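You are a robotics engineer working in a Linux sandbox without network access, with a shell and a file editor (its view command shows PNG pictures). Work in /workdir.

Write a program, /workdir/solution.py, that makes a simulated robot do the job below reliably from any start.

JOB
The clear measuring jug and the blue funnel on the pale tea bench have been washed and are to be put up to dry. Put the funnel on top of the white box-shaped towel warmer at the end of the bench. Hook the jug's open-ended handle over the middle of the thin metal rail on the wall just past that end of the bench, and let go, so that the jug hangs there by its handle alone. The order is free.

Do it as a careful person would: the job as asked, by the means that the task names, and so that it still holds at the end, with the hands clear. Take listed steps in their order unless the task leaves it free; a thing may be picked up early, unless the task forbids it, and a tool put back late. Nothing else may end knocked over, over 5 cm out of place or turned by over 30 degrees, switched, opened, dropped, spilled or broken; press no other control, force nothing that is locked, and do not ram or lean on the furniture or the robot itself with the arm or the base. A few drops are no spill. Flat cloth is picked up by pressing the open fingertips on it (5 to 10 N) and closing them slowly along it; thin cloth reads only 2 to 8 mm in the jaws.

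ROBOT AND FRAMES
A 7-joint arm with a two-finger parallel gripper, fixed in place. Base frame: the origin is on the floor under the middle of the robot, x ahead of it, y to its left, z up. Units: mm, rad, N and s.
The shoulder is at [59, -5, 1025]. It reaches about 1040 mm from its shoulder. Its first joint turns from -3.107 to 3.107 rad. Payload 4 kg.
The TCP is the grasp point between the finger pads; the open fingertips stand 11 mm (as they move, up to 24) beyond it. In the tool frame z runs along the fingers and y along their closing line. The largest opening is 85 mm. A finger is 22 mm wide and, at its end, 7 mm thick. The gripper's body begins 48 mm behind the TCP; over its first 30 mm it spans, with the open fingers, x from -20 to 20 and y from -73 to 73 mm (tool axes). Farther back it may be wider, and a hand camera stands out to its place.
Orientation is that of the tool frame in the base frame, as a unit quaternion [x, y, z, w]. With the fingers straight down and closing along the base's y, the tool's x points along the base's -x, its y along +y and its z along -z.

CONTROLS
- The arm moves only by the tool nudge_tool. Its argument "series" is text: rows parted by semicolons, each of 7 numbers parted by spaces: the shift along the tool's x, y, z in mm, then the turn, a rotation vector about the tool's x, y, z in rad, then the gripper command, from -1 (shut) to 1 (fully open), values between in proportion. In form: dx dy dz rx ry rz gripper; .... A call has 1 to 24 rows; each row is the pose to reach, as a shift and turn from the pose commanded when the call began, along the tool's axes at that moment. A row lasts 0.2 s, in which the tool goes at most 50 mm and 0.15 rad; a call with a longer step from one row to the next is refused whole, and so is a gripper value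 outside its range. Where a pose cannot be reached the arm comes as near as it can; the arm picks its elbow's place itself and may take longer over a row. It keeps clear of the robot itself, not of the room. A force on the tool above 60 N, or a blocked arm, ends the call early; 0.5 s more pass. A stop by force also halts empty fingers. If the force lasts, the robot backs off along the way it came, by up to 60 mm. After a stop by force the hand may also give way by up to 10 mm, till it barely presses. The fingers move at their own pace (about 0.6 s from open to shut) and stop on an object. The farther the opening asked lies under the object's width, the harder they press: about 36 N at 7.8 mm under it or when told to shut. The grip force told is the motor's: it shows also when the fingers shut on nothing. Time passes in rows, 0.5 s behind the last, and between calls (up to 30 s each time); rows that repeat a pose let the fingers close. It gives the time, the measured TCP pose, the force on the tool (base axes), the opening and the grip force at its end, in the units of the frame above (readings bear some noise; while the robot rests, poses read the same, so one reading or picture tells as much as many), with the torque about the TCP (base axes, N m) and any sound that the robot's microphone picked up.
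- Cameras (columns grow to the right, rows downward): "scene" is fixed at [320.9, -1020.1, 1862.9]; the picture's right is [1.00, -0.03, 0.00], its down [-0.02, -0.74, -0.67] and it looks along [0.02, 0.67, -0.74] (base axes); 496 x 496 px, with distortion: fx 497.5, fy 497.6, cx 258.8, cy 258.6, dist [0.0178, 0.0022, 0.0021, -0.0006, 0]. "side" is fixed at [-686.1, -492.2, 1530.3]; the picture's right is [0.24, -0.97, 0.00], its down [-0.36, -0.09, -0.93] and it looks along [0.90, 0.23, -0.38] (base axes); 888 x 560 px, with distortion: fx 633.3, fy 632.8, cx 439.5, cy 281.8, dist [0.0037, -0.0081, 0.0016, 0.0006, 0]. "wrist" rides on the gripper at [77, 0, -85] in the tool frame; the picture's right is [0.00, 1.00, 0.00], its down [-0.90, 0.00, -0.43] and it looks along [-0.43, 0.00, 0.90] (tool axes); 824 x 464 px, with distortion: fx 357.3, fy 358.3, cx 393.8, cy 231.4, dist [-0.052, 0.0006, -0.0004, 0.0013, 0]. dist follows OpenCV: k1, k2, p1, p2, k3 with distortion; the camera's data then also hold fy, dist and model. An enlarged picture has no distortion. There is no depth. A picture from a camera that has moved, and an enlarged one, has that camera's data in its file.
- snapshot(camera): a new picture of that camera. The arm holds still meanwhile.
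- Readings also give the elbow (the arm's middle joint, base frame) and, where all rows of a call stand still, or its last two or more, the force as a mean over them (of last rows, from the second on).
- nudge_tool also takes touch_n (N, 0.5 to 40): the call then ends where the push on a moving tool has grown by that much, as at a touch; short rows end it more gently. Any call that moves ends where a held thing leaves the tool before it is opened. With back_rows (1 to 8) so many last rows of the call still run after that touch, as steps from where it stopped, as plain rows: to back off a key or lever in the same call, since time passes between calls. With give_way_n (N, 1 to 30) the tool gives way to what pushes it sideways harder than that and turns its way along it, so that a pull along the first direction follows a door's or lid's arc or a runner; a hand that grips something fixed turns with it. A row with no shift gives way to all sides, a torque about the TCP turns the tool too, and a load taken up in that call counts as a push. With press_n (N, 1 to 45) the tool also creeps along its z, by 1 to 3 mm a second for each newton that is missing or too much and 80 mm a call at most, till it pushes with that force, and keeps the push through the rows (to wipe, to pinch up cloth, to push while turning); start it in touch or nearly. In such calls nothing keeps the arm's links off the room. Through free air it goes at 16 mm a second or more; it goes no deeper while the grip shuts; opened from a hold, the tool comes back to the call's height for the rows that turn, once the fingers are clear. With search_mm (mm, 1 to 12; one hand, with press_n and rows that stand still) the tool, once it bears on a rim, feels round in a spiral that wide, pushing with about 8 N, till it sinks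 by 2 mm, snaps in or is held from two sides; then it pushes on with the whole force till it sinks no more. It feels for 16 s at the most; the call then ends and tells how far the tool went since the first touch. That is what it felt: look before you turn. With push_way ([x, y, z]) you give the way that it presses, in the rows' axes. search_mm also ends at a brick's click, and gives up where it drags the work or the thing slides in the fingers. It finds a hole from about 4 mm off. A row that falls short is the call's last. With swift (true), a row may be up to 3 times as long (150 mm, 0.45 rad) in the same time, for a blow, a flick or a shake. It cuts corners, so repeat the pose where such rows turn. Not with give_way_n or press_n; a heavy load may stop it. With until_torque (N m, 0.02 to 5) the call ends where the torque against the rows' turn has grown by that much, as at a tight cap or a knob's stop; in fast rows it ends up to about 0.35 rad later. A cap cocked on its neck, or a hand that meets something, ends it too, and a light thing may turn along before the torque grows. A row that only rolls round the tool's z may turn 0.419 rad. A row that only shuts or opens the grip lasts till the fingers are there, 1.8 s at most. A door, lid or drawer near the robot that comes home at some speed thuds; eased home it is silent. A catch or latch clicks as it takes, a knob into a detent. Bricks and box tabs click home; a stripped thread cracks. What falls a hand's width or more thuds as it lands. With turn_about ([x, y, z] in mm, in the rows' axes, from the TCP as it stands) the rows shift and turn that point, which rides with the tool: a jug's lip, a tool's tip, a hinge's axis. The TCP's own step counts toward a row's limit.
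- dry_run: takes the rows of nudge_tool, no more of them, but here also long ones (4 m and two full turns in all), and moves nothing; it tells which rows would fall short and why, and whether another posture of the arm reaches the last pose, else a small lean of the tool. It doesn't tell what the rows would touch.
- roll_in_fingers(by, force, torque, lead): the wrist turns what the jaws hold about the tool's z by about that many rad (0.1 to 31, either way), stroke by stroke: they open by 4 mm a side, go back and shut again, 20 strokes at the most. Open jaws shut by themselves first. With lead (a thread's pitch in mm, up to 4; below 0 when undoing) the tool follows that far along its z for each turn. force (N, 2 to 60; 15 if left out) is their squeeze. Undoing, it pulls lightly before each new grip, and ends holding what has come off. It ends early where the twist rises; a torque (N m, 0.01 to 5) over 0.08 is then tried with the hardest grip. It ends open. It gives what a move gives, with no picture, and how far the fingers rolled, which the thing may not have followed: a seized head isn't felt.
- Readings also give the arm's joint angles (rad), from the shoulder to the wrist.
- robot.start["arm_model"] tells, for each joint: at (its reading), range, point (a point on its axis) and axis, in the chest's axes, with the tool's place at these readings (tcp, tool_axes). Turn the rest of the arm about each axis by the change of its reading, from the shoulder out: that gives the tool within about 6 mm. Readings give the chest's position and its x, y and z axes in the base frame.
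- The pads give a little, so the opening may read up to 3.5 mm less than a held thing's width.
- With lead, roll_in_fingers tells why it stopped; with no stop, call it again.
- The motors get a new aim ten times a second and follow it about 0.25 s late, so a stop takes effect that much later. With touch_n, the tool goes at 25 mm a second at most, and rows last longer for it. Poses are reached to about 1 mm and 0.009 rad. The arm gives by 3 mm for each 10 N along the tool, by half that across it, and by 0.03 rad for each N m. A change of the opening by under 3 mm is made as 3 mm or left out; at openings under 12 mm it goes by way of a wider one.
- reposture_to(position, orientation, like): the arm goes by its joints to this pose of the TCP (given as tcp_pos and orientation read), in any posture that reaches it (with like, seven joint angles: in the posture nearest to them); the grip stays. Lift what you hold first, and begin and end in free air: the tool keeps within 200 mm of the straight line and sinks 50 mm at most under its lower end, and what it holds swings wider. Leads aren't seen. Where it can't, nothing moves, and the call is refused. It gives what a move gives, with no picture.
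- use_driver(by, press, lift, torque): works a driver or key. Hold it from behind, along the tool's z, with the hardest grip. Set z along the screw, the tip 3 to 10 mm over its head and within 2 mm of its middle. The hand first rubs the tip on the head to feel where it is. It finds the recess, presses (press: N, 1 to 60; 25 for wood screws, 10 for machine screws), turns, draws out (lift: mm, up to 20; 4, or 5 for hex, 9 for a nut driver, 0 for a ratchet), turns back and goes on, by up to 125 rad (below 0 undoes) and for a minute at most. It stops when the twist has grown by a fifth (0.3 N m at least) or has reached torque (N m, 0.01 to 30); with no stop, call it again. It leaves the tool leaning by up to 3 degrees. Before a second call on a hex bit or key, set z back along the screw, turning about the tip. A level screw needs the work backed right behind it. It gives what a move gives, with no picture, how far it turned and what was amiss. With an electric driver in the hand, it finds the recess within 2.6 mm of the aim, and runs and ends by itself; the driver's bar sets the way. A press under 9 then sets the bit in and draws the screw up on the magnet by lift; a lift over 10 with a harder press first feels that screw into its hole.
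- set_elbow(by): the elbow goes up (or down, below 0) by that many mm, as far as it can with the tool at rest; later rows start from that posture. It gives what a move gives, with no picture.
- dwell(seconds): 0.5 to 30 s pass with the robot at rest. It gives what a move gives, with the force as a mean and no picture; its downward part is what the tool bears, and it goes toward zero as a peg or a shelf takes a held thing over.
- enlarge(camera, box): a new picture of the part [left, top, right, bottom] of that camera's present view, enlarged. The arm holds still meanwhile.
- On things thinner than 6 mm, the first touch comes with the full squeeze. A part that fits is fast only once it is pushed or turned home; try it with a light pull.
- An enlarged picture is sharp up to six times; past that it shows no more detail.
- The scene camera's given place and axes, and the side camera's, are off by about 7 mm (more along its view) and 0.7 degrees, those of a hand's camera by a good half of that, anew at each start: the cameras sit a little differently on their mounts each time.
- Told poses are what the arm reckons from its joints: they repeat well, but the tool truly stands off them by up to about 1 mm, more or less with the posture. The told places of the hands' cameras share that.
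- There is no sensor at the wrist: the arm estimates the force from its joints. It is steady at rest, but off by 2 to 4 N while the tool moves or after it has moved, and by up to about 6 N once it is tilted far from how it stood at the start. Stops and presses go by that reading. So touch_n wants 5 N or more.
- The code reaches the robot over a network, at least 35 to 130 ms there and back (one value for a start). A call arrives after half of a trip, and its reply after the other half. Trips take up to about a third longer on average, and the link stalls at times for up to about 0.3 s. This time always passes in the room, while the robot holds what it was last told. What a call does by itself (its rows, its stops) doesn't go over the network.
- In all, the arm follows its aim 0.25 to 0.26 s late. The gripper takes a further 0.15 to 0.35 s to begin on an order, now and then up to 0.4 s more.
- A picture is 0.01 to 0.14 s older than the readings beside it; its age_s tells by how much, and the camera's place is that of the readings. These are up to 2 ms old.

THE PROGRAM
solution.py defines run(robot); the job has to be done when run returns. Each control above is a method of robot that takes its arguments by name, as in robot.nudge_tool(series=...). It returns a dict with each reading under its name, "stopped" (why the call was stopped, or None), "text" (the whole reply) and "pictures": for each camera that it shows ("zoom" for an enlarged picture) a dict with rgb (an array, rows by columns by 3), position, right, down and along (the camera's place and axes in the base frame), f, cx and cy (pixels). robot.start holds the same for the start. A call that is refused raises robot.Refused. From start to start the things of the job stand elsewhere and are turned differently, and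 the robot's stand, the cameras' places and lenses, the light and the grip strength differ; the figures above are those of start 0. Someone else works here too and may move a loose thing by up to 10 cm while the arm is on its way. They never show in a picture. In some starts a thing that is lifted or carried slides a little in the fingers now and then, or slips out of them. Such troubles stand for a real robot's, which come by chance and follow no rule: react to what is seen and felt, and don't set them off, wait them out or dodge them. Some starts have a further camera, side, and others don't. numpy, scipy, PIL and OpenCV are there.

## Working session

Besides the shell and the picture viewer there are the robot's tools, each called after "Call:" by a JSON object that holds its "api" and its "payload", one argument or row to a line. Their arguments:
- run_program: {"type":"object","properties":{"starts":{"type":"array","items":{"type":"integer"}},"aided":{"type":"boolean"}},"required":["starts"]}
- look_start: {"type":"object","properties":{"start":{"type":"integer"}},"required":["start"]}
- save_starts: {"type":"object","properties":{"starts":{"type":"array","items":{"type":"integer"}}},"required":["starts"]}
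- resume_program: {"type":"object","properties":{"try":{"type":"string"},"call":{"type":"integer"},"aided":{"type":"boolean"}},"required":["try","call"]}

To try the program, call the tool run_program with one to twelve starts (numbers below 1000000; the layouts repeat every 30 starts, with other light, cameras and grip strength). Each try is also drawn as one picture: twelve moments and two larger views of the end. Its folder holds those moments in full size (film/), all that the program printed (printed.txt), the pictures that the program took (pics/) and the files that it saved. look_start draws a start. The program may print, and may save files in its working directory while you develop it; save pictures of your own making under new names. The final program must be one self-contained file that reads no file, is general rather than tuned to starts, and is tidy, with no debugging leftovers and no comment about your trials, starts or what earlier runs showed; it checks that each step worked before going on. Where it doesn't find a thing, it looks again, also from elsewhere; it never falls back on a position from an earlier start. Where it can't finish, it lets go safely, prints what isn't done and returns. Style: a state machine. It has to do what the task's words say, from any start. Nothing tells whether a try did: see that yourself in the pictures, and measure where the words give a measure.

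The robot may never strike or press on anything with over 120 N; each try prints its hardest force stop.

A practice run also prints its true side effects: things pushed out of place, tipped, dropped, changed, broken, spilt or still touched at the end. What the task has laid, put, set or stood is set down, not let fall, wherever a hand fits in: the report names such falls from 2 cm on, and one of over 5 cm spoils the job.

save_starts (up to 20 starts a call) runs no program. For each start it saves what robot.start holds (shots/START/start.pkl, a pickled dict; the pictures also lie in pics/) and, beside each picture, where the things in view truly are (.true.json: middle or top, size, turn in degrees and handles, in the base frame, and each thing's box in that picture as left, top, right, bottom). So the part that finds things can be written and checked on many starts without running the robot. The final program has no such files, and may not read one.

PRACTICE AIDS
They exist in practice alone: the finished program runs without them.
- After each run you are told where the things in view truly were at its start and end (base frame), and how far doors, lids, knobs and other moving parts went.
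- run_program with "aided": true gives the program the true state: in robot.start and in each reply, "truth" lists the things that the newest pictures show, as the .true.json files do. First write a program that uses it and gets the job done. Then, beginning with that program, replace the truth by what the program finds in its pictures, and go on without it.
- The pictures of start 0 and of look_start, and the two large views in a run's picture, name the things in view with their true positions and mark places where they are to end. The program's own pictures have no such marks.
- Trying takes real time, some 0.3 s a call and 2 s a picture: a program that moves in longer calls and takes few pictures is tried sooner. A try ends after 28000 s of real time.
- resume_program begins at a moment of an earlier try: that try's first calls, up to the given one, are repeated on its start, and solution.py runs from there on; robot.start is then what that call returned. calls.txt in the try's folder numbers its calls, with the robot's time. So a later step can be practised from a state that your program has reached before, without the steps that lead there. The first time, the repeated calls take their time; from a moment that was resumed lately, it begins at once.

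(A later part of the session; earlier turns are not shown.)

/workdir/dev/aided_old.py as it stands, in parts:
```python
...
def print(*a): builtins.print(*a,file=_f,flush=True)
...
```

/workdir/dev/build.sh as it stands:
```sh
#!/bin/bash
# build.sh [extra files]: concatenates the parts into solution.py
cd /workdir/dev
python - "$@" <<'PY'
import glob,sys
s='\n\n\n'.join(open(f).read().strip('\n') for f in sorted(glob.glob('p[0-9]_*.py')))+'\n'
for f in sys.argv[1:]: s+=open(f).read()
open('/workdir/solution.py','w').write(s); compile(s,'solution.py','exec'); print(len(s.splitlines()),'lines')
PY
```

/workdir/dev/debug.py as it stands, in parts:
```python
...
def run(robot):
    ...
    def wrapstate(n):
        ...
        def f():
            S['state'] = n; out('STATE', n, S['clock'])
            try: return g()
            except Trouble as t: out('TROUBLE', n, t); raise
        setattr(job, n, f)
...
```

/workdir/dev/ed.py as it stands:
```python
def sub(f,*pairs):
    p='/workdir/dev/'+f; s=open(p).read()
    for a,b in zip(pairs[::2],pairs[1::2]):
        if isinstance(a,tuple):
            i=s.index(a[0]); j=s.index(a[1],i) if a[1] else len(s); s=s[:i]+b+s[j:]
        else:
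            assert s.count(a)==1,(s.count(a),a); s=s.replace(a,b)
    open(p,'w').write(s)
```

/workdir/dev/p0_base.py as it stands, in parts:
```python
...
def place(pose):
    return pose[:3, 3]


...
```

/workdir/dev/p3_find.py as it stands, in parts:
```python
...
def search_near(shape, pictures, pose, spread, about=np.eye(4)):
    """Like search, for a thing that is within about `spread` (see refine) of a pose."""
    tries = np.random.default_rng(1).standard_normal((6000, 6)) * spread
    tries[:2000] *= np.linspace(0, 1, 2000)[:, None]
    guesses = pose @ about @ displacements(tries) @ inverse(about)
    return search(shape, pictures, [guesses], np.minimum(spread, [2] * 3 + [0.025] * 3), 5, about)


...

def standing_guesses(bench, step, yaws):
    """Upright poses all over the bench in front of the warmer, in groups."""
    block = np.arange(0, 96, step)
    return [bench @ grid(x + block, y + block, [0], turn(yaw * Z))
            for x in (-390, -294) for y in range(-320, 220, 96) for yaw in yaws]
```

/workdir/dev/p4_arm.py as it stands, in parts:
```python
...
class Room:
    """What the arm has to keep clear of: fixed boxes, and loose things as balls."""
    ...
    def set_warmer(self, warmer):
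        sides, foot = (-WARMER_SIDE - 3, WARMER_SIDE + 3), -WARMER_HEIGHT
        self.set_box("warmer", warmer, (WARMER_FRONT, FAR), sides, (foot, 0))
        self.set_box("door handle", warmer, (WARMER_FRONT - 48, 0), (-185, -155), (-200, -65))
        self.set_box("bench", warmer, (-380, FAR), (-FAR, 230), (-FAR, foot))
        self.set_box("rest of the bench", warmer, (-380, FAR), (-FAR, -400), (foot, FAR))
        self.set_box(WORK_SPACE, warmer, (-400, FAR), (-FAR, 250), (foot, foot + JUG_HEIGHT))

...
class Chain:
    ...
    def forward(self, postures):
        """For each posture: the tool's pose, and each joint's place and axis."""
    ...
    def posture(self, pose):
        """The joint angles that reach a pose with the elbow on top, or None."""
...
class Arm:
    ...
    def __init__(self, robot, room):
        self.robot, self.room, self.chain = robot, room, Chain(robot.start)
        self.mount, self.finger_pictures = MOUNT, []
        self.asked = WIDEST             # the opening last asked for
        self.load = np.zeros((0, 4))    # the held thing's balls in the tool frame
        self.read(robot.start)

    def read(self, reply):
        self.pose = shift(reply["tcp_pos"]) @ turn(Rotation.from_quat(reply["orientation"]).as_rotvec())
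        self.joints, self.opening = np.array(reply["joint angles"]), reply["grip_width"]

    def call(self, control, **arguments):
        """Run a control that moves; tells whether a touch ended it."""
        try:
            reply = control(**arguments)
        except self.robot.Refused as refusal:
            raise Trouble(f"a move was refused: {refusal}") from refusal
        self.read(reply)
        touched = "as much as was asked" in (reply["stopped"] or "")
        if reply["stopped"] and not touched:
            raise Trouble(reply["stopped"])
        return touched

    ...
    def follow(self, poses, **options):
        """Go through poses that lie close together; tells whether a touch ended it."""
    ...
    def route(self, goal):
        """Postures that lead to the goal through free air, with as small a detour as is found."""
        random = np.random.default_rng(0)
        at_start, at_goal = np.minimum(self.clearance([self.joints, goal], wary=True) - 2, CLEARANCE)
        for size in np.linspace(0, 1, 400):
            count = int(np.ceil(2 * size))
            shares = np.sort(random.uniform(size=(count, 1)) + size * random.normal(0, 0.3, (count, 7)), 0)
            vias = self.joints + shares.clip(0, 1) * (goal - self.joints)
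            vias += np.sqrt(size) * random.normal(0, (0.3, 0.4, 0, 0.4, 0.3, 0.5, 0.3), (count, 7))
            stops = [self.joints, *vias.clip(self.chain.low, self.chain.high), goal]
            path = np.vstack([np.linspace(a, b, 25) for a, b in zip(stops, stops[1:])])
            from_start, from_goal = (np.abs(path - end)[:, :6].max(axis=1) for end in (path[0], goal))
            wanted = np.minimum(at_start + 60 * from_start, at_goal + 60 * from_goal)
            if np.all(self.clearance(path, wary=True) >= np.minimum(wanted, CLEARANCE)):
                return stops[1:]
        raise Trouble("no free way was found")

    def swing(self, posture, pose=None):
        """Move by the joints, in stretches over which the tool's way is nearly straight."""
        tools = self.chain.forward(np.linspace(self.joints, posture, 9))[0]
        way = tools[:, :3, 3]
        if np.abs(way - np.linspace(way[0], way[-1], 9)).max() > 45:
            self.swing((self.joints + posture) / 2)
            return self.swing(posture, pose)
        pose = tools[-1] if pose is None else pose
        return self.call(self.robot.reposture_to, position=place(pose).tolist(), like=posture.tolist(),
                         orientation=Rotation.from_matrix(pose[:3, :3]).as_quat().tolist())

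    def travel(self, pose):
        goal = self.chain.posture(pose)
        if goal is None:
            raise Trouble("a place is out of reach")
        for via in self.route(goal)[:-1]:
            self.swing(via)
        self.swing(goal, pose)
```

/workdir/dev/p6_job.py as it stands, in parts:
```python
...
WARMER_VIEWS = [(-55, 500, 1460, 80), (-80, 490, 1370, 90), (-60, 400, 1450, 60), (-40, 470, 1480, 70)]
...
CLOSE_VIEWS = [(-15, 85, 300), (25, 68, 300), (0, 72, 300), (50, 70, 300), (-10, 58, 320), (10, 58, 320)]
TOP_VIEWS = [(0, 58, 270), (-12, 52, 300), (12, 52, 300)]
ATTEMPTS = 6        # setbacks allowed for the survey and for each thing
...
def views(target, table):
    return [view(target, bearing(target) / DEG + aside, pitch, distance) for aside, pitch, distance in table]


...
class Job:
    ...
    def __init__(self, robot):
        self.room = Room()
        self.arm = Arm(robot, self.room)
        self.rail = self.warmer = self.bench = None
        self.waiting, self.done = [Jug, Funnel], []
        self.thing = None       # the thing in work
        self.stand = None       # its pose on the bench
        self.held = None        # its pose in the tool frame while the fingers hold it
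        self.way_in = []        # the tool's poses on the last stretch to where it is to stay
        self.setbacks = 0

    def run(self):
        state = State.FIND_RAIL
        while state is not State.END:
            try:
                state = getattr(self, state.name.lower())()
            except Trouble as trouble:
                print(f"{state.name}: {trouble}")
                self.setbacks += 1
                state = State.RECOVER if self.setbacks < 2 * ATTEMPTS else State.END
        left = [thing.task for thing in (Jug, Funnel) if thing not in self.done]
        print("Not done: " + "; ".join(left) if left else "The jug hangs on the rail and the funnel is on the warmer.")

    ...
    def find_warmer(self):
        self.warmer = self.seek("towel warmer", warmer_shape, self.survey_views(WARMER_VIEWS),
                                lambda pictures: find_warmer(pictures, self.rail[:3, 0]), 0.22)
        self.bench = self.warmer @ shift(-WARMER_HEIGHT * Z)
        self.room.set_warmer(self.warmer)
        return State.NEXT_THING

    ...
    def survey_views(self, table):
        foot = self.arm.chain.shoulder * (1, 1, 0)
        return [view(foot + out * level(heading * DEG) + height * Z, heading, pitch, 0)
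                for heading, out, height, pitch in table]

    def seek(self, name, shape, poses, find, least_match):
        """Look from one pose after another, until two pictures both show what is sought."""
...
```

```bash
cd /workdir/dev && python - <<'E'
from ed import sub
sub('p4_arm.py',
'''        self.load = np.zeros((0, 4))    # the held thing's balls in the tool frame
''','''        self.load = np.zeros((0, 4))    # the held thing's balls in the tool frame
        self.random = np.random.default_rng(0)
''',
('''        try:
            reply = control(**arguments)''','''        self.read(reply)
        touched'''),'''        reply = control(**arguments)
''',
'''        random = np.random.default_rng(0)
        at_start''','''        random = self.random
        at_start''',
('''        tools = self.chain.forward(np.linspace(self.joints, posture, 9))[0]''','''    def travel'''),
'''        steps = int(np.abs(posture - self.joints).sum() / 0.04) + 2
        tools = self.chain.forward(np.linspace(self.joints, posture, steps))[0]
        way = tools[:, :3, 3]
        if np.abs(way - np.linspace(way[0], way[-1], steps)).max() > 45:
            self.swing((self.joints + posture) / 2)
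            self.swing(posture, pose)
            return
        pose = tools[-1] if pose is None else pose
        try:
            self.call(self.robot.reposture_to, position=place(pose).tolist(), like=posture.tolist(),
                      orientation=Rotation.from_matrix(pose[:3, :3]).as_quat().tolist())
        except self.robot.Refused:
            self.follow(tools[1:])

''')
sub('p6_job.py',
'TOP_VIEWS = [(0, 58, 270), (-12, 52, 300), (12, 52, 300)]','TOP_VIEWS = [(-20, 58, 360), (20, 58, 360), (0, 64, 340), (-30, 55, 380)]',
'''        self.room = Room()
''','''        self.robot, self.room = robot, Room()
''',
'except Trouble as trouble:','except (Trouble, self.robot.Refused) as trouble:',
('''        self.warmer = self.seek("towel warmer"''','''        self.bench = self.warmer'''),
'''        rough = self.seek("towel warmer", warmer_shape, self.survey_views(WARMER_VIEWS),
                          lambda pictures: find_warmer(pictures, self.rail[:3, 0]), 0.17)
        self.room.set_warmer(rough)
        self.warmer = self.seek("towel warmer", warmer_shape, views(place(rough), TOP_VIEWS),
                                lambda pictures: find_warmer_again(pictures, rough), 0.22)
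''')
sub('p3_find.py','def standing_guesses','''def find_warmer_again(pictures, pose):
    return search_near(warmer_shape, pictures, pose, (6, 6, 8, 0, 0, 0.01))


def standing_guesses''')
sub('debug.py','except Trouble as t:','except (Trouble, robot.Refused) as t:')
E
grep -h "FIT \(grip\|lift\|hook\)" ../runs/01[12]_*/dbg.txt | awk '{print $2,$5}' | sort | awk '{a[$1]=a[$1]" "$2} END{for(k in a) print k,a[k]}' | cut -c1-400; ./build.sh debug.py
```

```text
hook  0.23 0.25 0.26 0.27 0.27 0.27 0.27 0.27 0.27 0.28 0.28 0.28 0.28 0.28 0.28 0.28 0.29 0.29 0.29 0.29 0.29 0.29 0.30 0.30 0.30 0.30 0.30 0.31 0.31 0.31 0.31 0.31 0.31 0.31 0.31 0.31 0.32 0.32 0.32 0.32 0.32 0.33 0.33 0.33 0.33 0.33 0.33 0.33 0.34 0.34 0.34 0.34 0.34 0.35 0.36 0.36 0.36 0.38 0.39 0.39 0.40 0.40 0.41 0.41
lift  0.33 0.33 0.34 0.35 0.35 0.36 0.37 0.37 0.37 0.38 0.38 0.39 0.39 0.40 0.42 0.44
grip  0.35 0.36 0.37 0.37 0.37 0.37 0.37 0.38 0.38 0.39 0.39 0.39 0.40 0.41 0.41 0.42
1157 lines
```

Call:
{"api": "run_program", "payload": {
  "starts": [6,8,17,18,19,20,21,22,23,24,25,26],
  "aided": true
}}

```text
start 6: the program ran to its end; ended at 221 s after 100 calls; force stops 0; side effects: none; picture: runs/013_start6/film.png
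truly, at the start (base frame, mm): funnel middle [277.0, -772.0, 862.0], turned 65.0 degrees; towel warmer top top [542.0, -610.0, 1140.0], turned -90.0 degrees; measuring jug middle [270.0, -514.0, 872.0], turned -54.0 degrees; cloth rail bar top [674.0, 100.0, 1083.0], turned -90.0 degrees
truly, at the end (base frame, mm): funnel middle [545.0, -601.0, 1202.0], turned 74.0 degrees; towel warmer top top [542.0, -610.0, 1140.0], turned -90.0 degrees; measuring jug middle [650.0, 101.0, 997.0], turned 0.0 degrees; cloth rail bar top [674.0, 100.0, 1083.0], turned -90.0 degrees; towel warmer door middle [387.0, -611.0, 999.0], turned to -0.0 degrees (shut 0.0, open 110.0); light switch rocker middle [726.0, -240.0, 1343.0], turned to 7.0 degrees (shut -7.0, open 7.0)
truly, parts that move: light switch rocker turns from -7 (shut) to 7 (open) degrees: 7 at the start, 7 to 7 on the way, 7 at the end; towel warmer door turns from 0 (shut) to 110 (open) degrees: 0 at the start, 0 to 0 on the way, -0 at the end; towel warmer switch turns from -7 (shut) to 7 (open) degrees: -7 at the start, -7 to -7 on the way, -7 at the end; towel chest top drawer slides from 0 (shut) to 370 (open) mm: 0 at the start, 0 to 0 on the way, 0 at the end
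The jug hangs on the rail and the funnel is on the warmer.

start 8: the program ran to its end; ended at 195 s after 97 calls; force stops 0; side effects: none; picture: runs/013_start8/film.png
truly, at the start (base frame, mm): funnel middle [174.0, -602.0, 862.0], turned 167.0 degrees; towel warmer top top [442.0, -510.0, 1140.0], turned -90.0 degrees; measuring jug middle [215.0, -368.0, 872.0], turned -78.0 degrees; cloth rail bar top [574.0, 200.0, 1083.0], turned -90.0 degrees; light switch rocker middle [626.0, -140.0, 1343.0], turned to 7.0 degrees (shut -7.0, open 7.0)
truly, at the end (base frame, mm): funnel middle [431.0, -508.0, 1202.0], turned 175.0 degrees; towel warmer top top [442.0, -510.0, 1140.0], turned -90.0 degrees; measuring jug middle [550.0, 202.0, 997.0], turned -1.0 degrees; cloth rail bar top [574.0, 200.0, 1083.0], turned -90.0 degrees; towel warmer door middle [287.0, -511.0, 999.0], turned to 0.0 degrees (shut 0.0, open 110.0); light switch rocker middle [626.0, -140.0, 1343.0], turned to 7.0 degrees (shut -7.0, open 7.0)
truly, parts that move: light switch rocker turns from -7 (shut) to 7 (open) degrees: 7 at the start, 7 to 7 on the way, 7 at the end; towel warmer door turns from 0 (shut) to 110 (open) degrees: 0 at the start, 0 to 0 on the way, 0 at the end; towel warmer switch turns from -7 (shut) to 7 (open) degrees: -7 at the start, -7 to -7 on the way, -7 at the end; towel chest top drawer slides from 0 (shut) to 370 (open) mm: 0 at the start, 0 to 0 on the way, 0 at the end
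The jug hangs on the rail and the funnel is on the warmer.

start 17: the program ran to its end; ended at 221 s after 97 calls; force stops 0; side effects: none; picture: runs/013_start17/film.png
truly, at the start (base frame, mm): funnel middle [209.0, -626.0, 862.0], turned -180.0 degrees; towel warmer top top [492.0, -560.0, 1140.0], turned -90.0 degrees; measuring jug middle [202.0, -455.0, 872.0], turned -166.0 degrees; cloth rail bar top [624.0, 150.0, 1083.0], turned -90.0 degrees; light switch rocker middle [676.0, -190.0, 1343.0], turned to 7.0 degrees (shut -7.0, open 7.0)
truly, at the end (base frame, mm): funnel middle [482.0, -563.0, 1202.0], turned -162.0 degrees; towel warmer top top [492.0, -560.0, 1140.0], turned -90.0 degrees; measuring jug middle [600.0, 149.0, 997.0], turned 2.0 degrees; cloth rail bar top [624.0, 150.0, 1083.0], turned -90.0 degrees; towel warmer door middle [337.0, -561.0, 999.0], turned to -0.0 degrees (shut 0.0, open 110.0); light switch rocker middle [676.0, -190.0, 1343.0], turned to 7.0 degrees (shut -7.0, open 7.0)
truly, parts that move: light switch rocker turns from -7 (shut) to 7 (open) degrees: 7 at the start, 7 to 7 on the way, 7 at the end; towel warmer door turns from 0 (shut) to 110 (open) degrees: 0 at the start, 0 to 0 on the way, -0 at the end; towel warmer switch turns from -7 (shut) to 7 (open) degrees: -7 at the start, -7 to -7 on the way, -7 at the end; towel chest top drawer slides from 0 (shut) to 370 (open) mm: 0 at the start, 0 to 0 on the way, 0 at the end
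The jug hangs on the rail and the funnel is on the warmer.

start 18: the program ran to its end; ended at 256 s after 111 calls; force stops 0; side effects: none; picture: runs/013_start18/film.png
truly, at the start (base frame, mm): funnel middle [191.0, -724.0, 862.0], turned 48.0 degrees; towel warmer top top [442.0, -560.0, 1140.0], turned -90.0 degrees; measuring jug middle [165.0, -497.0, 872.0], turned -54.0 degrees; cloth rail bar top [574.0, 150.0, 1083.0], turned -90.0 degrees; light switch rocker middle [626.0, -190.0, 1343.0], turned to 7.0 degrees (shut -7.0, open 7.0)
truly, at the end (base frame, mm): funnel middle [451.0, -556.0, 1202.0], turned 32.0 degrees; towel warmer top top [442.0, -560.0, 1140.0], turned -90.0 degrees; measuring jug middle [550.0, 151.0, 997.0], turned 1.0 degrees; cloth rail bar top [574.0, 150.0, 1083.0], turned -90.0 degrees; towel warmer door middle [287.0, -561.0, 999.0], turned to 0.0 degrees (shut 0.0, open 110.0); light switch rocker middle [626.0, -190.0, 1343.0], turned to 7.0 degrees (shut -7.0, open 7.0)
truly, parts that move: light switch rocker turns from -7 (shut) to 7 (open) degrees: 7 at the start, 7 to 7 on the way, 7 at the end; towel warmer door turns from 0 (shut) to 110 (open) degrees: 0 at the start, 0 to 0 on the way, 0 at the end; towel warmer switch turns from -7 (shut) to 7 (open) degrees: -7 at the start, -7 to -7 on the way, -7 at the end; towel chest top drawer slides from 0 (shut) to 370 (open) mm: 0 at the start, 0 to 0 on the way, 0 at the end
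LOCATE: the jug was not seen
The jug hangs on the rail and the funnel is on the warmer.

start 19: the program ran to its end; ended at 243 s after 114 calls; force stops 0; side effects: none; picture: runs/013_start19/film.png
truly, at the start (base frame, mm): funnel middle [143.0, -685.0, 862.0], turned -72.0 degrees; towel warmer top top [442.0, -510.0, 1140.0], turned -90.0 degrees; measuring jug middle [149.0, -419.0, 872.0], turned -125.0 degrees; cloth rail bar top [574.0, 200.0, 1083.0], turned -90.0 degrees; light switch rocker middle [626.0, -140.0, 1343.0], turned to 7.0 degrees (shut -7.0, open 7.0)
truly, at the end (base frame, mm): funnel middle [449.0, -516.0, 1202.0], turned -55.0 degrees; towel warmer top top [442.0, -510.0, 1140.0], turned -90.0 degrees; measuring jug middle [550.0, 204.0, 997.0], turned 2.0 degrees; cloth rail bar top [574.0, 200.0, 1083.0], turned -90.0 degrees; towel warmer door middle [287.0, -511.0, 999.0], turned to 0.0 degrees (shut 0.0, open 110.0); light switch rocker middle [626.0, -140.0, 1343.0], turned to 7.0 degrees (shut -7.0, open 7.0)
truly, parts that move: light switch rocker turns from -7 (shut) to 7 (open) degrees: 7 at the start, 7 to 7 on the way, 7 at the end; towel warmer door turns from 0 (shut) to 110 (open) degrees: 0 at the start, 0 to 0 on the way, 0 at the end; towel warmer switch turns from -7 (shut) to 7 (open) degrees: -7 at the start, -7 to -7 on the way, -7 at the end; towel chest top drawer slides from 0 (shut) to 370 (open) mm: 0 at the start, 0 to 0 on the way, 0 at the end
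LOCATE: the jug was not seen
The jug hangs on the rail and the funnel is on the warmer.

start 20: the program ran to its end; ended at 236 s after 103 calls; force stops 0; side effects: none; picture: runs/013_start20/film.png
truly, at the start (base frame, mm): funnel middle [200.0, -726.0, 862.0], turned 90.0 degrees; towel warmer top top [492.0, -560.0, 1140.0], turned -90.0 degrees; measuring jug middle [191.0, -577.0, 872.0], turned -176.0 degrees; cloth rail bar top [624.0, 150.0, 1083.0], turned -90.0 degrees; light switch rocker middle [676.0, -190.0, 1343.0], turned to 7.0 degrees (shut -7.0, open 7.0)
truly, at the end (base frame, mm): funnel middle [489.0, -549.0, 1202.0], turned 108.0 degrees; towel warmer top top [492.0, -560.0, 1140.0], turned -90.0 degrees; measuring jug middle [600.0, 163.0, 997.0], turned 7.0 degrees; cloth rail bar top [624.0, 150.0, 1083.0], turned -90.0 degrees; towel warmer door middle [337.0, -561.0, 999.0], turned to 0.0 degrees (shut 0.0, open 110.0); light switch rocker middle [676.0, -190.0, 1343.0], turned to 7.0 degrees (shut -7.0, open 7.0)
truly, parts that move: light switch rocker turns from -7 (shut) to 7 (open) degrees: 7 at the start, 7 to 7 on the way, 7 at the end; towel warmer door turns from 0 (shut) to 110 (open) degrees: 0 at the start, 0 to 0 on the way, 0 at the end; towel warmer switch turns from -7 (shut) to 7 (open) degrees: -7 at the start, -7 to -7 on the way, -7 at the end; towel chest top drawer slides from 0 (shut) to 370 (open) mm: 0 at the start, 0 to 0 on the way, 0 at the end
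The jug hangs on the rail and the funnel is on the warmer.

start 21: the program ran to its end; ended at 208 s after 95 calls; force stops 0; side effects: none; picture: runs/013_start21/film.png
truly, at the start (base frame, mm): funnel middle [193.0, -634.0, 862.0], turned 172.0 degrees; towel warmer top top [442.0, -560.0, 1140.0], turned -90.0 degrees; measuring jug middle [108.0, -412.0, 872.0], turned -87.0 degrees; cloth rail bar top [574.0, 150.0, 1083.0], turned -90.0 degrees; light switch rocker middle [626.0, -190.0, 1343.0], turned to 7.0 degrees (shut -7.0, open 7.0)
truly, at the end (base frame, mm): funnel middle [430.0, -558.0, 1202.0], turned 176.0 degrees; towel warmer top top [442.0, -560.0, 1140.0], turned -90.0 degrees; measuring jug middle [550.0, 150.0, 997.0], turned 0.0 degrees; cloth rail bar top [574.0, 150.0, 1083.0], turned -90.0 degrees; towel warmer door middle [287.0, -561.0, 999.0], turned to 0.0 degrees (shut 0.0, open 110.0); light switch rocker middle [626.0, -190.0, 1343.0], turned to 7.0 degrees (shut -7.0, open 7.0)
truly, parts that move: light switch rocker turns from -7 (shut) to 7 (open) degrees: 7 at the start, 7 to 7 on the way, 7 at the end; towel warmer door turns from 0 (shut) to 110 (open) degrees: 0 at the start, 0 to 0 on the way, 0 at the end; towel warmer switch turns from -7 (shut) to 7 (open) degrees: -7 at the start, -7 to -7 on the way, -7 at the end; towel chest top drawer slides from 0 (shut) to 370 (open) mm: 0 at the start, 0 to 0 on the way, 0 at the end
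The jug hangs on the rail and the funnel is on the warmer.

start 22: the program ran to its end; ended at 235 s after 103 calls; force stops 0; side effects: none; picture: runs/013_start22/film.png
truly, at the start (base frame, mm): funnel middle [278.0, -588.0, 862.0], turned 88.0 degrees; towel warmer top top [542.0, -510.0, 1140.0], turned -90.0 degrees; measuring jug middle [246.0, -383.0, 872.0], turned -66.0 degrees; cloth rail bar top [674.0, 200.0, 1083.0], turned -90.0 degrees; light switch rocker middle [726.0, -140.0, 1343.0], turned to 7.0 degrees (shut -7.0, open 7.0)
truly, at the end (base frame, mm): funnel middle [537.0, -502.0, 1202.0], turned 112.0 degrees; towel warmer top top [542.0, -510.0, 1140.0], turned -90.0 degrees; measuring jug middle [650.0, 200.0, 997.0], turned 2.0 degrees; cloth rail bar top [674.0, 200.0, 1083.0], turned -90.0 degrees; towel warmer door middle [387.0, -511.0, 999.0], turned to 0.0 degrees (shut 0.0, open 110.0)
truly, parts that move: light switch rocker turns from -7 (shut) to 7 (open) degrees: 7 at the start, 7 to 7 on the way, 7 at the end; towel warmer door turns from 0 (shut) to 110 (open) degrees: 0 at the start, 0 to 0 on the way, 0 at the end; towel warmer switch turns from -7 (shut) to 7 (open) degrees: -7 at the start, -7 to -7 on the way, -7 at the end; towel chest top drawer slides from 0 (shut) to 370 (open) mm: 0 at the start, 0 to 0 on the way, 0 at the end
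The jug hangs on the rail and the funnel is on the warmer.

start 23: the program ran to its end; ended at 245 s after 112 calls; force stops 0; side effects: none; picture: runs/013_start23/film.png
truly, at the start (base frame, mm): funnel middle [201.0, -675.0, 862.0], turned 155.0 degrees; towel warmer top top [442.0, -510.0, 1140.0], turned -90.0 degrees; measuring jug middle [117.0, -411.0, 872.0], turned -79.0 degrees; cloth rail bar top [574.0, 200.0, 1083.0], turned -90.0 degrees; light switch rocker middle [626.0, -140.0, 1343.0], turned to 7.0 degrees (shut -7.0, open 7.0)
truly, at the end (base frame, mm): funnel middle [439.0, -501.0, 1202.0], turned 101.0 degrees; towel warmer top top [442.0, -510.0, 1140.0], turned -90.0 degrees; measuring jug middle [550.0, 199.0, 997.0], turned 3.0 degrees; cloth rail bar top [574.0, 200.0, 1083.0], turned -90.0 degrees; towel warmer door middle [287.0, -511.0, 999.0], turned to 0.0 degrees (shut 0.0, open 110.0); light switch rocker middle [626.0, -140.0, 1343.0], turned to 7.0 degrees (shut -7.0, open 7.0)
truly, parts that move: light switch rocker turns from -7 (shut) to 7 (open) degrees: 7 at the start, 7 to 7 on the way, 7 at the end; towel warmer door turns from 0 (shut) to 110 (open) degrees: 0 at the start, 0 to 0 on the way, 0 at the end; towel warmer switch turns from -7 (shut) to 7 (open) degrees: -7 at the start, -7 to -7 on the way, -7 at the end; towel chest top drawer slides from 0 (shut) to 370 (open) mm: 0 at the start, 0 to 0 on the way, 0 at the end; kettle lid turns from 0 (shut) to 82 (open) degrees: -0 at the start, -0 to -0 on the way, -0 at the end
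LOCATE: the jug was not seen
The jug hangs on the rail and the funnel is on the warmer.

start 24: the program ran to its end; ended at 443 s after 183 calls; force stops 0; side effects: none; picture: runs/013_start24/film.png
truly, at the start (base frame, mm): funnel middle [220.0, -623.0, 862.0], turned 9.0 degrees; towel warmer top top [492.0, -510.0, 1140.0], turned -90.0 degrees; measuring jug middle [178.0, -374.0, 872.0], turned -55.0 degrees; cloth rail bar top [624.0, 200.0, 1083.0], turned -90.0 degrees; light switch rocker middle [676.0, -140.0, 1343.0], turned to 7.0 degrees (shut -7.0, open 7.0)
truly, at the end (base frame, mm): funnel middle [509.0, -407.0, 1202.0], turned 30.0 degrees; towel warmer top top [492.0, -510.0, 1140.0], turned -90.0 degrees; measuring jug middle [600.0, 201.0, 997.0], turned 3.0 degrees; cloth rail bar top [624.0, 200.0, 1083.0], turned -90.0 degrees; towel warmer door middle [337.0, -511.0, 999.0], turned to -0.0 degrees (shut 0.0, open 110.0)
truly, parts that move: light switch rocker turns from -7 (shut) to 7 (open) degrees: 7 at the start, 7 to 7 on the way, 7 at the end; towel warmer door turns from 0 (shut) to 110 (open) degrees: 0 at the start, 0 to 0 on the way, -0 at the end; towel warmer switch turns from -7 (shut) to 7 (open) degrees: -7 at the start, -7 to -7 on the way, -7 at the end; towel chest top drawer slides from 0 (shut) to 370 (open) mm: 0 at the start, 0 to 0 on the way, 0 at the end
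CHECK: the funnel in its place was not seen
LOCATE: the funnel was not seen
LOCATE: the funnel was not seen
LOCATE: the funnel was not seen
LOCATE: the funnel was not seen
LOCATE: the funnel was not seen
Not done: the funnel is not on the towel warmer

start 25: the program ran to its end; ended at 341 s after 144 calls; force stops 0; side effects: funnel on the floor; picture: runs/013_start25/film.png
truly, at the start (base frame, mm): funnel middle [280.0, -705.0, 862.0], turned 110.0 degrees; towel warmer top top [492.0, -560.0, 1140.0], turned -90.0 degrees; measuring jug middle [214.0, -468.0, 872.0], turned -153.0 degrees; cloth rail bar top [624.0, 150.0, 1083.0], turned -90.0 degrees; light switch rocker middle [676.0, -190.0, 1343.0], turned to 7.0 degrees (shut -7.0, open 7.0)
truly, at the end (base frame, mm): funnel middle [-437.0, -1264.0, 62.0], turned -104.0 degrees; towel warmer top top [492.0, -560.0, 1140.0], turned -90.0 degrees; measuring jug middle [600.0, 149.0, 997.0], turned 2.0 degrees; cloth rail bar top [624.0, 150.0, 1083.0], turned -90.0 degrees; towel warmer door middle [337.0, -561.0, 999.0], turned to 0.0 degrees (shut 0.0, open 110.0)
truly, parts that move: light switch rocker turns from -7 (shut) to 7 (open) degrees: 7 at the start, 7 to 7 on the way, 7 at the end; towel warmer door turns from 0 (shut) to 110 (open) degrees: 0 at the start, 0 to 0 on the way, 0 at the end; towel warmer switch turns from -7 (shut) to 7 (open) degrees: -7 at the start, -7 to -6.8 on the way, -7 at the end; towel chest top drawer slides from 0 (shut) to 370 (open) mm: 0 at the start, 0 to 0 on the way, 0 at the end
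CARRY_TO_WARMER: the held thing left the tool; the commanded pose is now the measured one
LOCATE: the funnel was not seen
LOCATE: the funnel was not seen
LOCATE: the funnel was not seen
LOCATE: the funnel was not seen
LOCATE: the funnel was not seen
Not done: the funnel is not on the towel warmer

start 26: the program ran to its end; ended at 259 s after 110 calls; force stops 0; side effects: none; picture: runs/013_start26/film.png
truly, at the start (base frame, mm): funnel middle [148.0, -695.0, 862.0], turned 91.0 degrees; towel warmer top top [442.0, -560.0, 1140.0], turned -90.0 degrees; measuring jug middle [166.0, -428.0, 872.0], turned -132.0 degrees; cloth rail bar top [574.0, 150.0, 1083.0], turned -90.0 degrees; light switch rocker middle [626.0, -190.0, 1343.0], turned to 7.0 degrees (shut -7.0, open 7.0)
truly, at the end (base frame, mm): funnel middle [439.0, -550.0, 1202.0], turned 108.0 degrees; towel warmer top top [442.0, -560.0, 1140.0], turned -90.0 degrees; measuring jug middle [550.0, 149.0, 997.0], turned -1.0 degrees; cloth rail bar top [574.0, 150.0, 1083.0], turned -90.0 degrees; towel warmer door middle [287.0, -561.0, 999.0], turned to 0.0 degrees (shut 0.0, open 110.0); light switch rocker middle [626.0, -190.0, 1343.0], turned to 7.0 degrees (shut -7.0, open 7.0)
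truly, parts that move: light switch rocker turns from -7 (shut) to 7 (open) degrees: 7 at the start, 7 to 7 on the way, 7 at the end; towel warmer door turns from 0 (shut) to 110 (open) degrees: 0 at the start, 0 to 0 on the way, 0 at the end; towel warmer switch turns from -7 (shut) to 7 (open) degrees: -7 at the start, -7 to -7 on the way, -7 at the end; towel chest top drawer slides from 0 (shut) to 370 (open) mm: 0 at the start, 0 to 0 on the way, 0 at the end
LOCATE: the jug was not seen
The jug hangs on the rail and the funnel is on the warmer.
```

```bash
cd /workdir/runs; for s in 24 25; do echo == $s; awk '/STATE grip/{n++} n>=2' 013_start$s/dbg.txt | head -42 | cut -c1-200; done
```

```text
== 24
STATE grip 165.2
    nudge 166.9 [206.0, -616.7, 902.2] [-1.36, 0.67, 0.09, 2.12, 0.32, -0.72, -0.18] w 17.6 F [3.6, 0.6, -1.3]  
    PIC 28 ('jug', [600.0, 201.0, 997.0], 3.0, 39) ('nel', [220.0, -624.0, 863.0], 9.0, 0)
  FUNNEL in tool [-28.4 -10.4  29.5] tilt 0 w 17.6 [800.0, 925.0]
STATE lift 166.9
    nudge 168.2 [206.3, -616.8, 914.3] [-1.37, 0.64, 0.08, 2.12, 0.33, -0.68, -0.19] w 17.6 F [1.6, -0.4, -3.4]  
    nudge 170.6 [179.6, -572.8, 1024.6] [-1.52, 0.31, -0.04, 2.16, 0.57, -0.41, -0.39] w 17.6 F [2.9, -0.4, -3.3]  
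    PIC 29 ('jug', [600.0, 201.0, 997.0], 3.0, 39) ('nel', [193.0, -580.0, 985.0], 9.0, 0)
  FUNNEL in tool [-28.9  -9.6  29.3] tilt 0 w 17.6 [922.0, 1047.0]
STATE carry_to_warmer 170.6
    repos 173.6 [281.2, -621.5, 1294.5] [-1.23, 0.13, 0.0, 1.69, 0.38, -0.02, -0.32] w 17.6 F [1.5, -0.8, -2.2]  dq 0.11
    repos 176.7 [485.3, -503.7, 1291.6] [-0.89, 0.19, -0.02, 1.35, -0.01, 0.56, 0.02] w 17.6 F [1.6, 1.7, -3.2]  dq 0.02
STATE set_down 176.7
    PIC 30 ('jug', [600.0, 201.0, 997.0], 3.0, 39) ('nel', [498.0, -504.0, 1252.0], 30.0, 3)
  FUNNEL in tool [-30.4  -9.   26.9] tilt 3 w 17.6 [1184.0, 1319.0]
    nudge 178.6 [485.6, -503.7, 1259.4] [-0.89, 0.19, -0.02, 1.46, -0.02, 0.46, 0.03] w 17.6 F [1.3, 0.2, -0.1]  
    nudge 181.7 [485.0, -503.5, 1244.8] [-0.89, 0.19, -0.02, 1.51, -0.03, 0.4, 0.03] w 17.6 F [1.0, 1.0, -0.7] stopped in row 12: the force on the tool changed by as much as was ask 
    PIC 31 ('jug', [600.0, 201.0, 997.0], 3.0, 39) ('nel', [499.0, -504.0, 1205.0], 30.0, 3)
  FUNNEL in tool [-30.2  -9.7  27.8] tilt 3 w 17.6 [1138.0, 1271.0]
STATE let_go 181.7
    nudge 183.5 [485.4, -504.4, 1245.0] [-0.89, 0.19, -0.01, 1.49, -0.02, 0.42, 0.03] w 45.2 F [1.8, 0.6, -1.4]  
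    nudge 186.1 [446.3, -458.4, 1336.8] [-0.88, 0.05, 0.0, 1.36, -0.02, 0.69, 0.03] w 45.2 F [0.7, -0.7, -1.1]  
STATE check 186.1
    nudge 187.8 [446.2, -458.3, 1337.4] [-0.88, 0.05, 0.0, 1.36, -0.02, 0.69, 0.03] w 85.2 F [2.3, -1.0, -0.5]  
    repos 190.8 [426.6, -363.4, 1376.9] [-0.63, -0.02, -0.17, 1.27, 0.65, 1.1, -0.75] w 85.2 F [1.5, -0.6, -2.3]  dq 0.18
    PIC 32 ('jug', [600.0, 201.0, 997.0], 3.0, 39) ('nel', [501.0, -505.0, 1202.0], 30.0, 0)
    repos 194.1 [379.4, -395.1, 1307.4] [-0.86, 0.02, 0.08, 1.23, -0.08, 1.2, 0.1] w 85.2 F [2.5, 1.0, -0.7]  dq 0.17
    repos 197.3 [347.5, -439.8, 1377.2] [-1.34, 0.07, 0.08, 1.18, -0.82, 1.28, 0.95] w 85.2 F [1.2, 1.7, -3.2]  dq 0.08
    PIC 33 ('jug', [600.0, 201.0, 997.0], 3.0, 39) ('nel', [509.0, -407.0, 1202.0], 30.0, 0)
  FIT check funnel_shape search_near 0.70/0.02 [ 493.3 -509.  1142.6] yaw -0.1 lean 0.0 in tool [-111.4   -1.5  261.8] centre err [ 6.9 97.  -3.1] 1.2s
    repos 201.7 [401.0, -415.6, 1374.4] [-1.04, 0.02, -0.08, 1.16, -0.13, 1.08, 0.16] w 85.2 F [-0.6, 0.0, -1.5]  dq 0.08
    PIC 34 ('jug', [600.0, 201.0, 997.0], 3.0, 39) ('nel', [509.0, -407.0, 1202.0], 30.0, 0)
  FIT check funnel_shape search_near 0.09/0.07 [ 504.2 -527.3 1143.2] yaw -0.1 lean 0.0 in tool [-87.3   4.2 262.6] centre err [ -4.1 115.3  -3.7] 0.7s
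    repos 206.8 [447.1, -333.4, 1384.1] [-0.33, 0.07, -0.12, 1.2, 0.94, 1.35, -1.07] w 85.2 F [1.7, -1.3, -2.6]  dq 0.12
    PIC 35 ('jug', [600.0, 201.0, 997.0], 3.0, 39) ('nel', [509.0, -407.0, 1202.0], 30.0, 0)
  FIT check funnel_shape search_near 0.06/0.07 [ 502.5 -525.7 1146. ] yaw -0.1 lean 0.0 in tool [-108.7   -6.6  291.6] centre err [ -2.4 113.7  -6.5] 0.7s
TROUBLE check the funnel in its place was not seen
STATE recover 206.8
    nudge 210.2 [433.0, -272.7, 1476.6] [-0.17, 0.14, -0.18, 0.79, 1.04, 1.69, -0.89] w 85.2 F [2.8, -0.7, -1.7]  
STATE locate 210.2
    repos 214.6 [206.2, -346.5, 1213.7] [-1.16, -0.04, -0.06, 1.4, 0.09, 1.5, 0.37] w 85.2 F [0.9, 0.3, 0.4]  dq 0.04
    repos 218.9 [91.4, -336.1, 1155.1] [-2.08, -0.22, 0.1, 2.02, -0.83, 1.27, 1.61] w 85.2 F [1.9, 0.7, -1.0]  dq 0.13
== 25
STATE grip 172.3
    nudge 173.8 [275.6, -709.0, 901.8] [-1.63, 0.96, -0.06, 1.35, -1.4, 0.85, 2.11] w 17.6 F [1.9, -1.3, 2.4]  
    PIC 28 ('jug', [600.0, 149.0, 997.0], 2.0, 39) ('nel', [279.0, -705.0, 863.0], 110.0, 0)
  FUNNEL in tool [-33.7  -5.4  20. ] tilt 0 w 17.6 [800.0, 925.0]
STATE lift 173.8
    nudge 175.1 [275.2, -709.0, 913.8] [-1.63, 0.94, -0.05, 1.34, -1.38, 0.86, 2.08] w 17.6 F [-1.0, -2.0, 0.7]  
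    nudge 177.7 [174.8, -708.3, 1023.1] [-1.76, 0.81, 0.03, 1.21, -1.21, 1.11, 1.85] w 15.1 F [0.5, -2.0, 0.8]  
    PIC 29 ('jug', [600.0, 149.0, 997.0], 2.0, 39) ('nel', [180.0, -705.0, 954.0], 107.0, 3)
  FUNNEL in tool [-59.3  -5.6  36.5] tilt 3 w 15.1 [887.0, 1021.0]
STATE carry_to_warmer 177.7
    repos 180.2 [233.1, -709.2, 1191.0] [-1.61, 0.54, -0.01, 1.13, -0.93, 0.9, 1.49] w 0.0 F [0.8, 0.8, 3.9] the held thing left the tool; the commanded pose is now the measured o dq 0.25
TROUBLE carry_to_warmer the held thing left the tool; the commanded pose is now the measured one
STATE recover 180.2
    nudge 182.8 [233.5, -708.0, 1195.8] [-1.61, 0.53, -0.01, 1.13, -0.92, 0.9, 1.49] w 44.6 F [-0.8, -1.4, 0.7]  
    nudge 185.3 [198.4, -659.1, 1281.1] [-1.66, 0.41, 0.03, 1.04, -0.87, 1.11, 1.35] w 44.6 F [2.2, -2.2, 0.9]  
STATE locate 185.3
    nudge 187.1 [199.0, -659.7, 1280.3] [-1.66, 0.41, 0.03, 1.05, -0.87, 1.11, 1.35] w 85.0 F [2.1, -2.1, 1.3]  
    repos 190.3 [239.3, -509.7, 1246.0] [-1.34, 0.12, 0.08, 1.3, -0.35, 1.14, 0.51] w 85.0 F [0.9, -0.5, 1.3]  dq 0.06
    repos 193.6 [188.7, -397.6, 1249.2] [-1.12, -0.15, 0.0, 1.53, 0.2, 1.18, -0.34] w 85.0 F [0.7, -2.1, 0.9]  dq 0.01
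    PIC 30 ('jug', [600.0, 149.0, 997.0], 2.0, 39) ('nel', [-437.0, -1264.0, 62.0], -104.0, 0)
    repos 199.8 [96.2, -383.4, 1153.3] [-1.95, -0.15, 0.1, 1.97, -0.84, 1.14, 1.52] w 85.0 F [-0.8, -2.0, 1.7]  dq 0.12
    PIC 31 ('jug', [600.0, 149.0, 997.0], 2.0, 39) ('nel', [-437.0, -1264.0, 62.0], -104.0, 0)
  FIT locate funnel_shape search 0.15/0.16 [ 160.7 -375.5  799.9] yaw 0.1 lean 0.0 in tool [-234.8  -53.6  266.9] centre err [-596.1 -878.2 -800.4] 1.2s
    repos 203.1 [126.5, -312.4, 1161.5] [-2.0, -0.57, -0.04, 2.24, -0.83, 0.89, 1.12] w 85.0 F [0.3, -1.6, 2.2]  dq 0.09
    PIC 32 ('jug', [600.0, 149.0, 997.0], 2.0, 39) ('nel', [-437.0, -1264.0, 62.0], -104.0, 0)
  FIT locate funnel_shape search 0.17/0.20 [ 113.5 -314.9  800. ] yaw 0.1 lean 0.0 in tool [-291.8   13.   214. ] centre err [-549.  -938.8 -800.5] 0.6s
    repos 206.8 [71.9, -457.9, 1130.7] [-2.01, 0.32, 0.05, 1.5, -0.79, 1.52, 1.87] w 85.0 F [0.9, -1.4, -0.3]  dq 0.05
    PIC 33 ('jug', [600.0, 149.0, 997.0], 2.0, 39) ('nel', [-437.0, -1264.0, 62.0], -104.0, 0)
  FIT locate funnel_shape search 0.13/0.14 [ 294.7 -682.1  800.5] yaw 0.1 lean 0.0 in tool [-38.4 142.8 432.6] centre err [-729.9 -571.5 -801. ] 0.7s
    repos 212.7 [142.7, -370.9, 1079.7] [-1.39, 0.1, 0.03, 1.66, -0.08, 1.3, 0.37] w 85.0 F [-0.7, -0.7, 0.4]  dq 0.00
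    repos 217.8 [218.4, -382.2, 1170.3] [-0.78, -0.12, 0.01, 1.8, 0.62, 1.08, -1.12] w 85.0 F [0.0, -2.6, 0.1]  dq 0.01
    PIC 34 ('jug', [600.0, 149.0, 997.0], 2.0, 39) ('nel', [-437.0, -1264.0, 62.0], -104.0, 0)
  FIT locate funnel_shape search 0.13/0.17 [ 161.  -340.9  800.2] yaw 0.1 lean 0.0 in tool [-264.2   62.6  261.6] centre err [-596.5 -912.9 -800.7] 0.5s
TROUBLE locate the funnel was not seen
STATE recover 217.8
    nudge 220.9 [223.0, -355.4, 1278.1] [-0.73, -0.14, -0.02, 1.48, 0.58, 1.41, -0.98] w 85.0 F [-0.5, -1.6, 0.8]  
STATE locate 220.9
    repos 223.5 [189.4, -398.0, 1248.2] [-1.1, -0.15, 0.02, 1.53, 0.2, 1.18, -0.35] w 85.0 F [0.2, -0.3, 1.9]  dq 0.02
    PIC 35 ('jug', [600.0, 149.0, 997.0], 2.0, 39) ('nel', [-437.0, -1264.0, 62.0], -104.0, 0)
    repos 229.8 [96.6, -383.0, 1153.5] [-1.96, -0.15, 0.1, 1.97, -0.85, 1.14, 1.52] w 85.0 F [-0.8, -1.3, 1.7]  dq 0.12
    PIC 36 ('jug', [600.0, 149.0, 997.0], 2.0, 39) ('nel', [-437.0, -1264.0, 62.0], -104.0, 0)
  FIT locate funnel_shape search 0.16/0.15 [ 161.2 -373.8  800.6] yaw 0.1 lean 0.0 in tool [-236.4  -53.4  264.9] centre err [-596.6 -879.9 -801.1] 1.1s
```

```bash
cd /workdir/runs; for d in $(ls -dv 01[123]_*); do echo -n "$d  "; grep "FUNNEL" $d/dbg.txt | sed 's/.* w \([0-9.]*\) .*/\1/' | tr '\n' ' '; echo -n " | jug z in tool: "; grep -E "FIT (grip|lift|hook) jug" $d/dbg.txt | sed 's/.*in tool \[[ ]*\([-0-9.]*\) *\([-0-9.]*\) *\([-0-9]*\).*/\3/' | tr '\n' ' '; echo " ref $(grep -c REFUSED $d/dbg.txt)"; done
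```

```text
011_start1  17.6 17.6 16.4 16.4 16.4  | jug z in tool: 123 128 126 133 131 129  ref 0
011_start2  17.7 17.7 17.7 17.7  | jug z in tool: 124 124 122 122 122 125  ref 0
011_start3  17.6 17.6 17.6 17.6  | jug z in tool: 126 126 123 126 123 125  ref 0
011_start5  17.5 17.5 17.5 17.5  | jug z in tool: 124 125 126 129 129 134  ref 0
011_start7  17.5 17.5 17.5 17.5  | jug z in tool: 126 123 124 124 125 123  ref 0
011_start9  18.1 18.1 18.1 18.1  | jug z in tool: 123 126 124 124 124 128  ref 0
012_start4  17.6 14.8 17.3 17.3 17.3 17.3  | jug z in tool: 124 125 127 136 134 134  ref 0
012_start6  17.5 17.5 17.5 17.5  | jug z in tool: 124 124 138 138 137 137  ref 6
012_start8  18.0 18.0 18.0 18.0  | jug z in tool: 123 123 128 128 129 129  ref 6
012_start10  17.9 17.6 17.6 17.6  | jug z in tool: 123 127 129 129 129 130  ref 0
012_start11  17.7 17.7 17.7 17.7  | jug z in tool: 126 125 125 127 128 125  ref 0
012_start12  17.8 17.5 17.5 17.5 17.5  | jug z in tool: 122 122 125 125 125 125  ref 0
012_start13  17.2 17.2 17.2 17.2  | jug z in tool: 122 125 123 123 123 125  ref 0
012_start14  17.5 17.5 17.5 17.5  | jug z in tool: 126 126 125 123 123 121  ref 0
012_start15  17.6 17.6 17.6 17.6  | jug z in tool: 123 121 122 125 125 124  ref 0
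012_start16  17.6 17.6 17.6 17.6 17.6  | jug z in tool: 122 122 123 123 123 121  ref 0
013_start6  18.2 18.2 18.2 18.2  | jug z in tool: 122 123 132 132 131 131  ref 1
013_start8  18.0 18.0 17.7 17.7  | jug z in tool: 123 128 135 140 140 139  ref 0
013_start17  17.6 17.6 17.6 17.6  | jug z in tool: 124 125 125 124 125 127  ref 0
013_start18  17.6 17.6 17.6 17.6  | jug z in tool: 126 127 126 126 127 126  ref 0
013_start19  18.1 18.1 18.1 18.1  | jug z in tool: 123 127 123 125 126 126  ref 1
013_start20  17.5 17.5 17.5 17.5  | jug z in tool: 126 123 123 123 124 123  ref 0
013_start21  17.7 17.7 17.7 17.7  | jug z in tool: 123 126 124 124 123 128  ref 0
013_start22  17.7 17.7 17.7 17.7  | jug z in tool: 123 124 124 124 124 124  ref 2
013_start23  17.9 17.9 17.9 17.9  | jug z in tool: 122 125 123 122 122 123  ref 0
013_start24  17.6 17.6 17.6 17.6  | jug z in tool: 125 124 123 121 122 125  ref 5
013_start25  17.6 15.1  | jug z in tool: 122 124 135 134 134 134  ref 0
013_start26  17.6 16.0 16.0 16.0  | jug z in tool: 123 126 128 127 129 130  ref 0
```

```bash
cd /workdir/runs; grep -n "17[0-9]\.[0-9]" 013_start25/calls.txt | cut -c1-120; grep -n " 22[0-9]\.[0-9]" 012_start4/calls.txt | cut -c1-120;  grep -n -A3 "STATE grip" 013_start26/dbg.txt | cut -c1-100; tail -32 013_start26/calls.txt | cut -c1-60 | head -16; head -3 013_start25/calls.txt | cut -c1-200
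```

```text
72:72 170.7 s nudge_tool
73:73 170.8 s enlarge
74:74 172.3 s nudge_tool
75:75 173.8 s nudge_tool
76:76 173.9 s enlarge
77:77 175.1 s nudge_tool
78:78 177.7 s nudge_tool
79:79 177.8 s enlarge
87:87 220.7 s nudge_tool
88:88 222.4 s nudge_tool
89:89 222.5 s enlarge
90:90 223.6 s nudge_tool
91:91 226.2 s nudge_tool
92:92 226.2 s enlarge
93:93 229.9 s reposture_to
76:STATE grip 135.2
77-    nudge 137.0 [119.0, -443.0, 920.2] [-1.42, 0.42, 0.06, 1.76, -0.08, 0.91, -0.81] w 5.3 F [0.6
78-    PIC 19 ('jug', [150.0, -493.0, 872.0], -133.0, 0) ('nel', [148.0, -695.0, 862.0], 91.0, 0)
79-  FIT grip jug_shape search_near 0.39 [ 159.2 -482.4  800.3] yaw -134.2 lean 0.1 in tool [ -0.3 -
--
139:STATE grip 228.2
140-    nudge 229.9 [146.0, -696.8, 902.4] [-1.51, 0.75, 0.1, 1.87, 0.64, -0.61, -0.42] w 17.6 F [0.
141-    PIC 33 ('jug', [550.0, 149.0, 997.0], -1.0, 38) ('nel', [148.0, -695.0, 863.0], 91.0, 0)
142-  FUNNEL in tool [-35.2  -2.3  18.7] tilt 0 w 17.6 [800.0, 925.0]
79 200.5 s reposture_to
80 200.6 s enlarge
81 207.0 s reposture_to
82 207.0 s enlarge
83 209.8 s nudge_tool
84 212.3 s reposture_to
85 216.0 s reposture_to
86 219.6 s reposture_to
87 222.6 s nudge_tool
88 222.7 s enlarge
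89 226.7 s nudge_tool
90 226.8 s enlarge
91 228.2 s nudge_tool
92 229.9 s nudge_tool
93 230.0 s enlarge
94 231.2 s nudge_tool
1 9.9 s reposture_to
2 9.9 s enlarge
3 13.1 s reposture_to
```

```bash
cd /workdir/dev && cat > x_grip.py <<'E'


def run(robot):
    np.set_printoptions(suppress=True, precision=1)
    def go(rows, w):
        r = robot.nudge_tool(series=';'.join(' '.join('%.4f' % v for v in (*q, 0, 0, 0, 2 * w / 85 - 1)) for q in rows))
        print('%.1f' % r['clock'], r['tcp_pos'][2], r['grip_width'], r['finger_force'], r['stopped'], end=' | ')
        return r
    W = 16.0
    r = go([(0, 0, 0)] * 3, W)
    up = Rotation.from_quat(r['orientation']).as_matrix().T @ Z
    go([up * k for k in (4, 8, 12)], W)
    for n in range(3):
        go([up * k * 11 for k in range(1, 11)], W)
    r = robot.enlarge(camera='wrist', box=[0, 0, 100, 100])
    print([t for t in r['truth'] if t['name'] == 'funnel'], 'arm_model' in robot.start, list(robot.start.get('pictures', {})))
E
./build.sh x_grip.py
```

```text
1106 lines
```

Call:
{"api": "resume_program", "payload": {
  "try": "012_start4",
  "call": 87,
  "aided": true
}}

```text
start 4: the program ran to its end; ended at 230 s after 6 calls; force stops 0; side effects: none; picture: runs/014_start4/film.png
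truly, at the start (base frame, mm): funnel middle [186.0, -672.0, 862.0], turned -17.0 degrees; towel warmer top top [442.0, -560.0, 1140.0], turned -90.0 degrees; measuring jug middle [182.0, -424.0, 872.0], turned 75.0 degrees; cloth rail bar top [574.0, 150.0, 1083.0], turned -90.0 degrees; light switch rocker middle [626.0, -190.0, 1343.0], turned to 7.0 degrees (shut -7.0, open 7.0)
truly, at the end (base frame, mm): funnel middle [185.0, -670.0, 862.0], turned -18.0 degrees; towel warmer top top [442.0, -560.0, 1140.0], turned -90.0 degrees; measuring jug middle [550.0, 149.0, 997.0], turned -3.0 degrees; cloth rail bar top [574.0, 150.0, 1083.0], turned -90.0 degrees; towel warmer door middle [287.0, -561.0, 999.0], turned to 0.0 degrees (shut 0.0, open 110.0); towel warmer switch middle [288.0, -710.0, 834.0], turned to -7.0 degrees (shut -7.0, open 7.0); white guest towel middle [174.0, -910.0, 812.0], its own corners [[228.0, -972.0, 803.0], [231.0, -967.0, 809.0], [253.0, -953.0, 807.0], [229.0, -974.0, 819.0]], 29% lying open
truly, parts that move: light switch rocker turns from -7 (shut) to 7 (open) degrees: 7 at the start, 7 to 7 on the way, 7 at the end; towel warmer door turns from 0 (shut) to 110 (open) degrees: 0 at the start, 0 to 0 on the way, 0 at the end; towel warmer switch turns from -7 (shut) to 7 (open) degrees: -7 at the start, -7 to -7 on the way, -7 at the end; towel chest top drawer slides from 0 (shut) to 370 (open) mm: 0 at the start, 0 to 0 on the way, 0 at the end
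222.7 900.4 17.6 4.6 None | 223.9 912.6 17.6 4.3 None | 225.1 955.2 15.1 0.1 stopped in row 4: the held thing left the tool; the commanded pose is now the measured one | 227.8 1065.2 15.1 0.0 None | 230.4 1175.4 15.1 0.2 None | [{'name': 'funnel', 'centre': [185.0, -670.0, 862.0], 'size': [135.0, 115.0, 125.0], 'yaw': -18.0, 'tilt': 0, 'foot_top_z': [800.0, 925.0]}] True []
```

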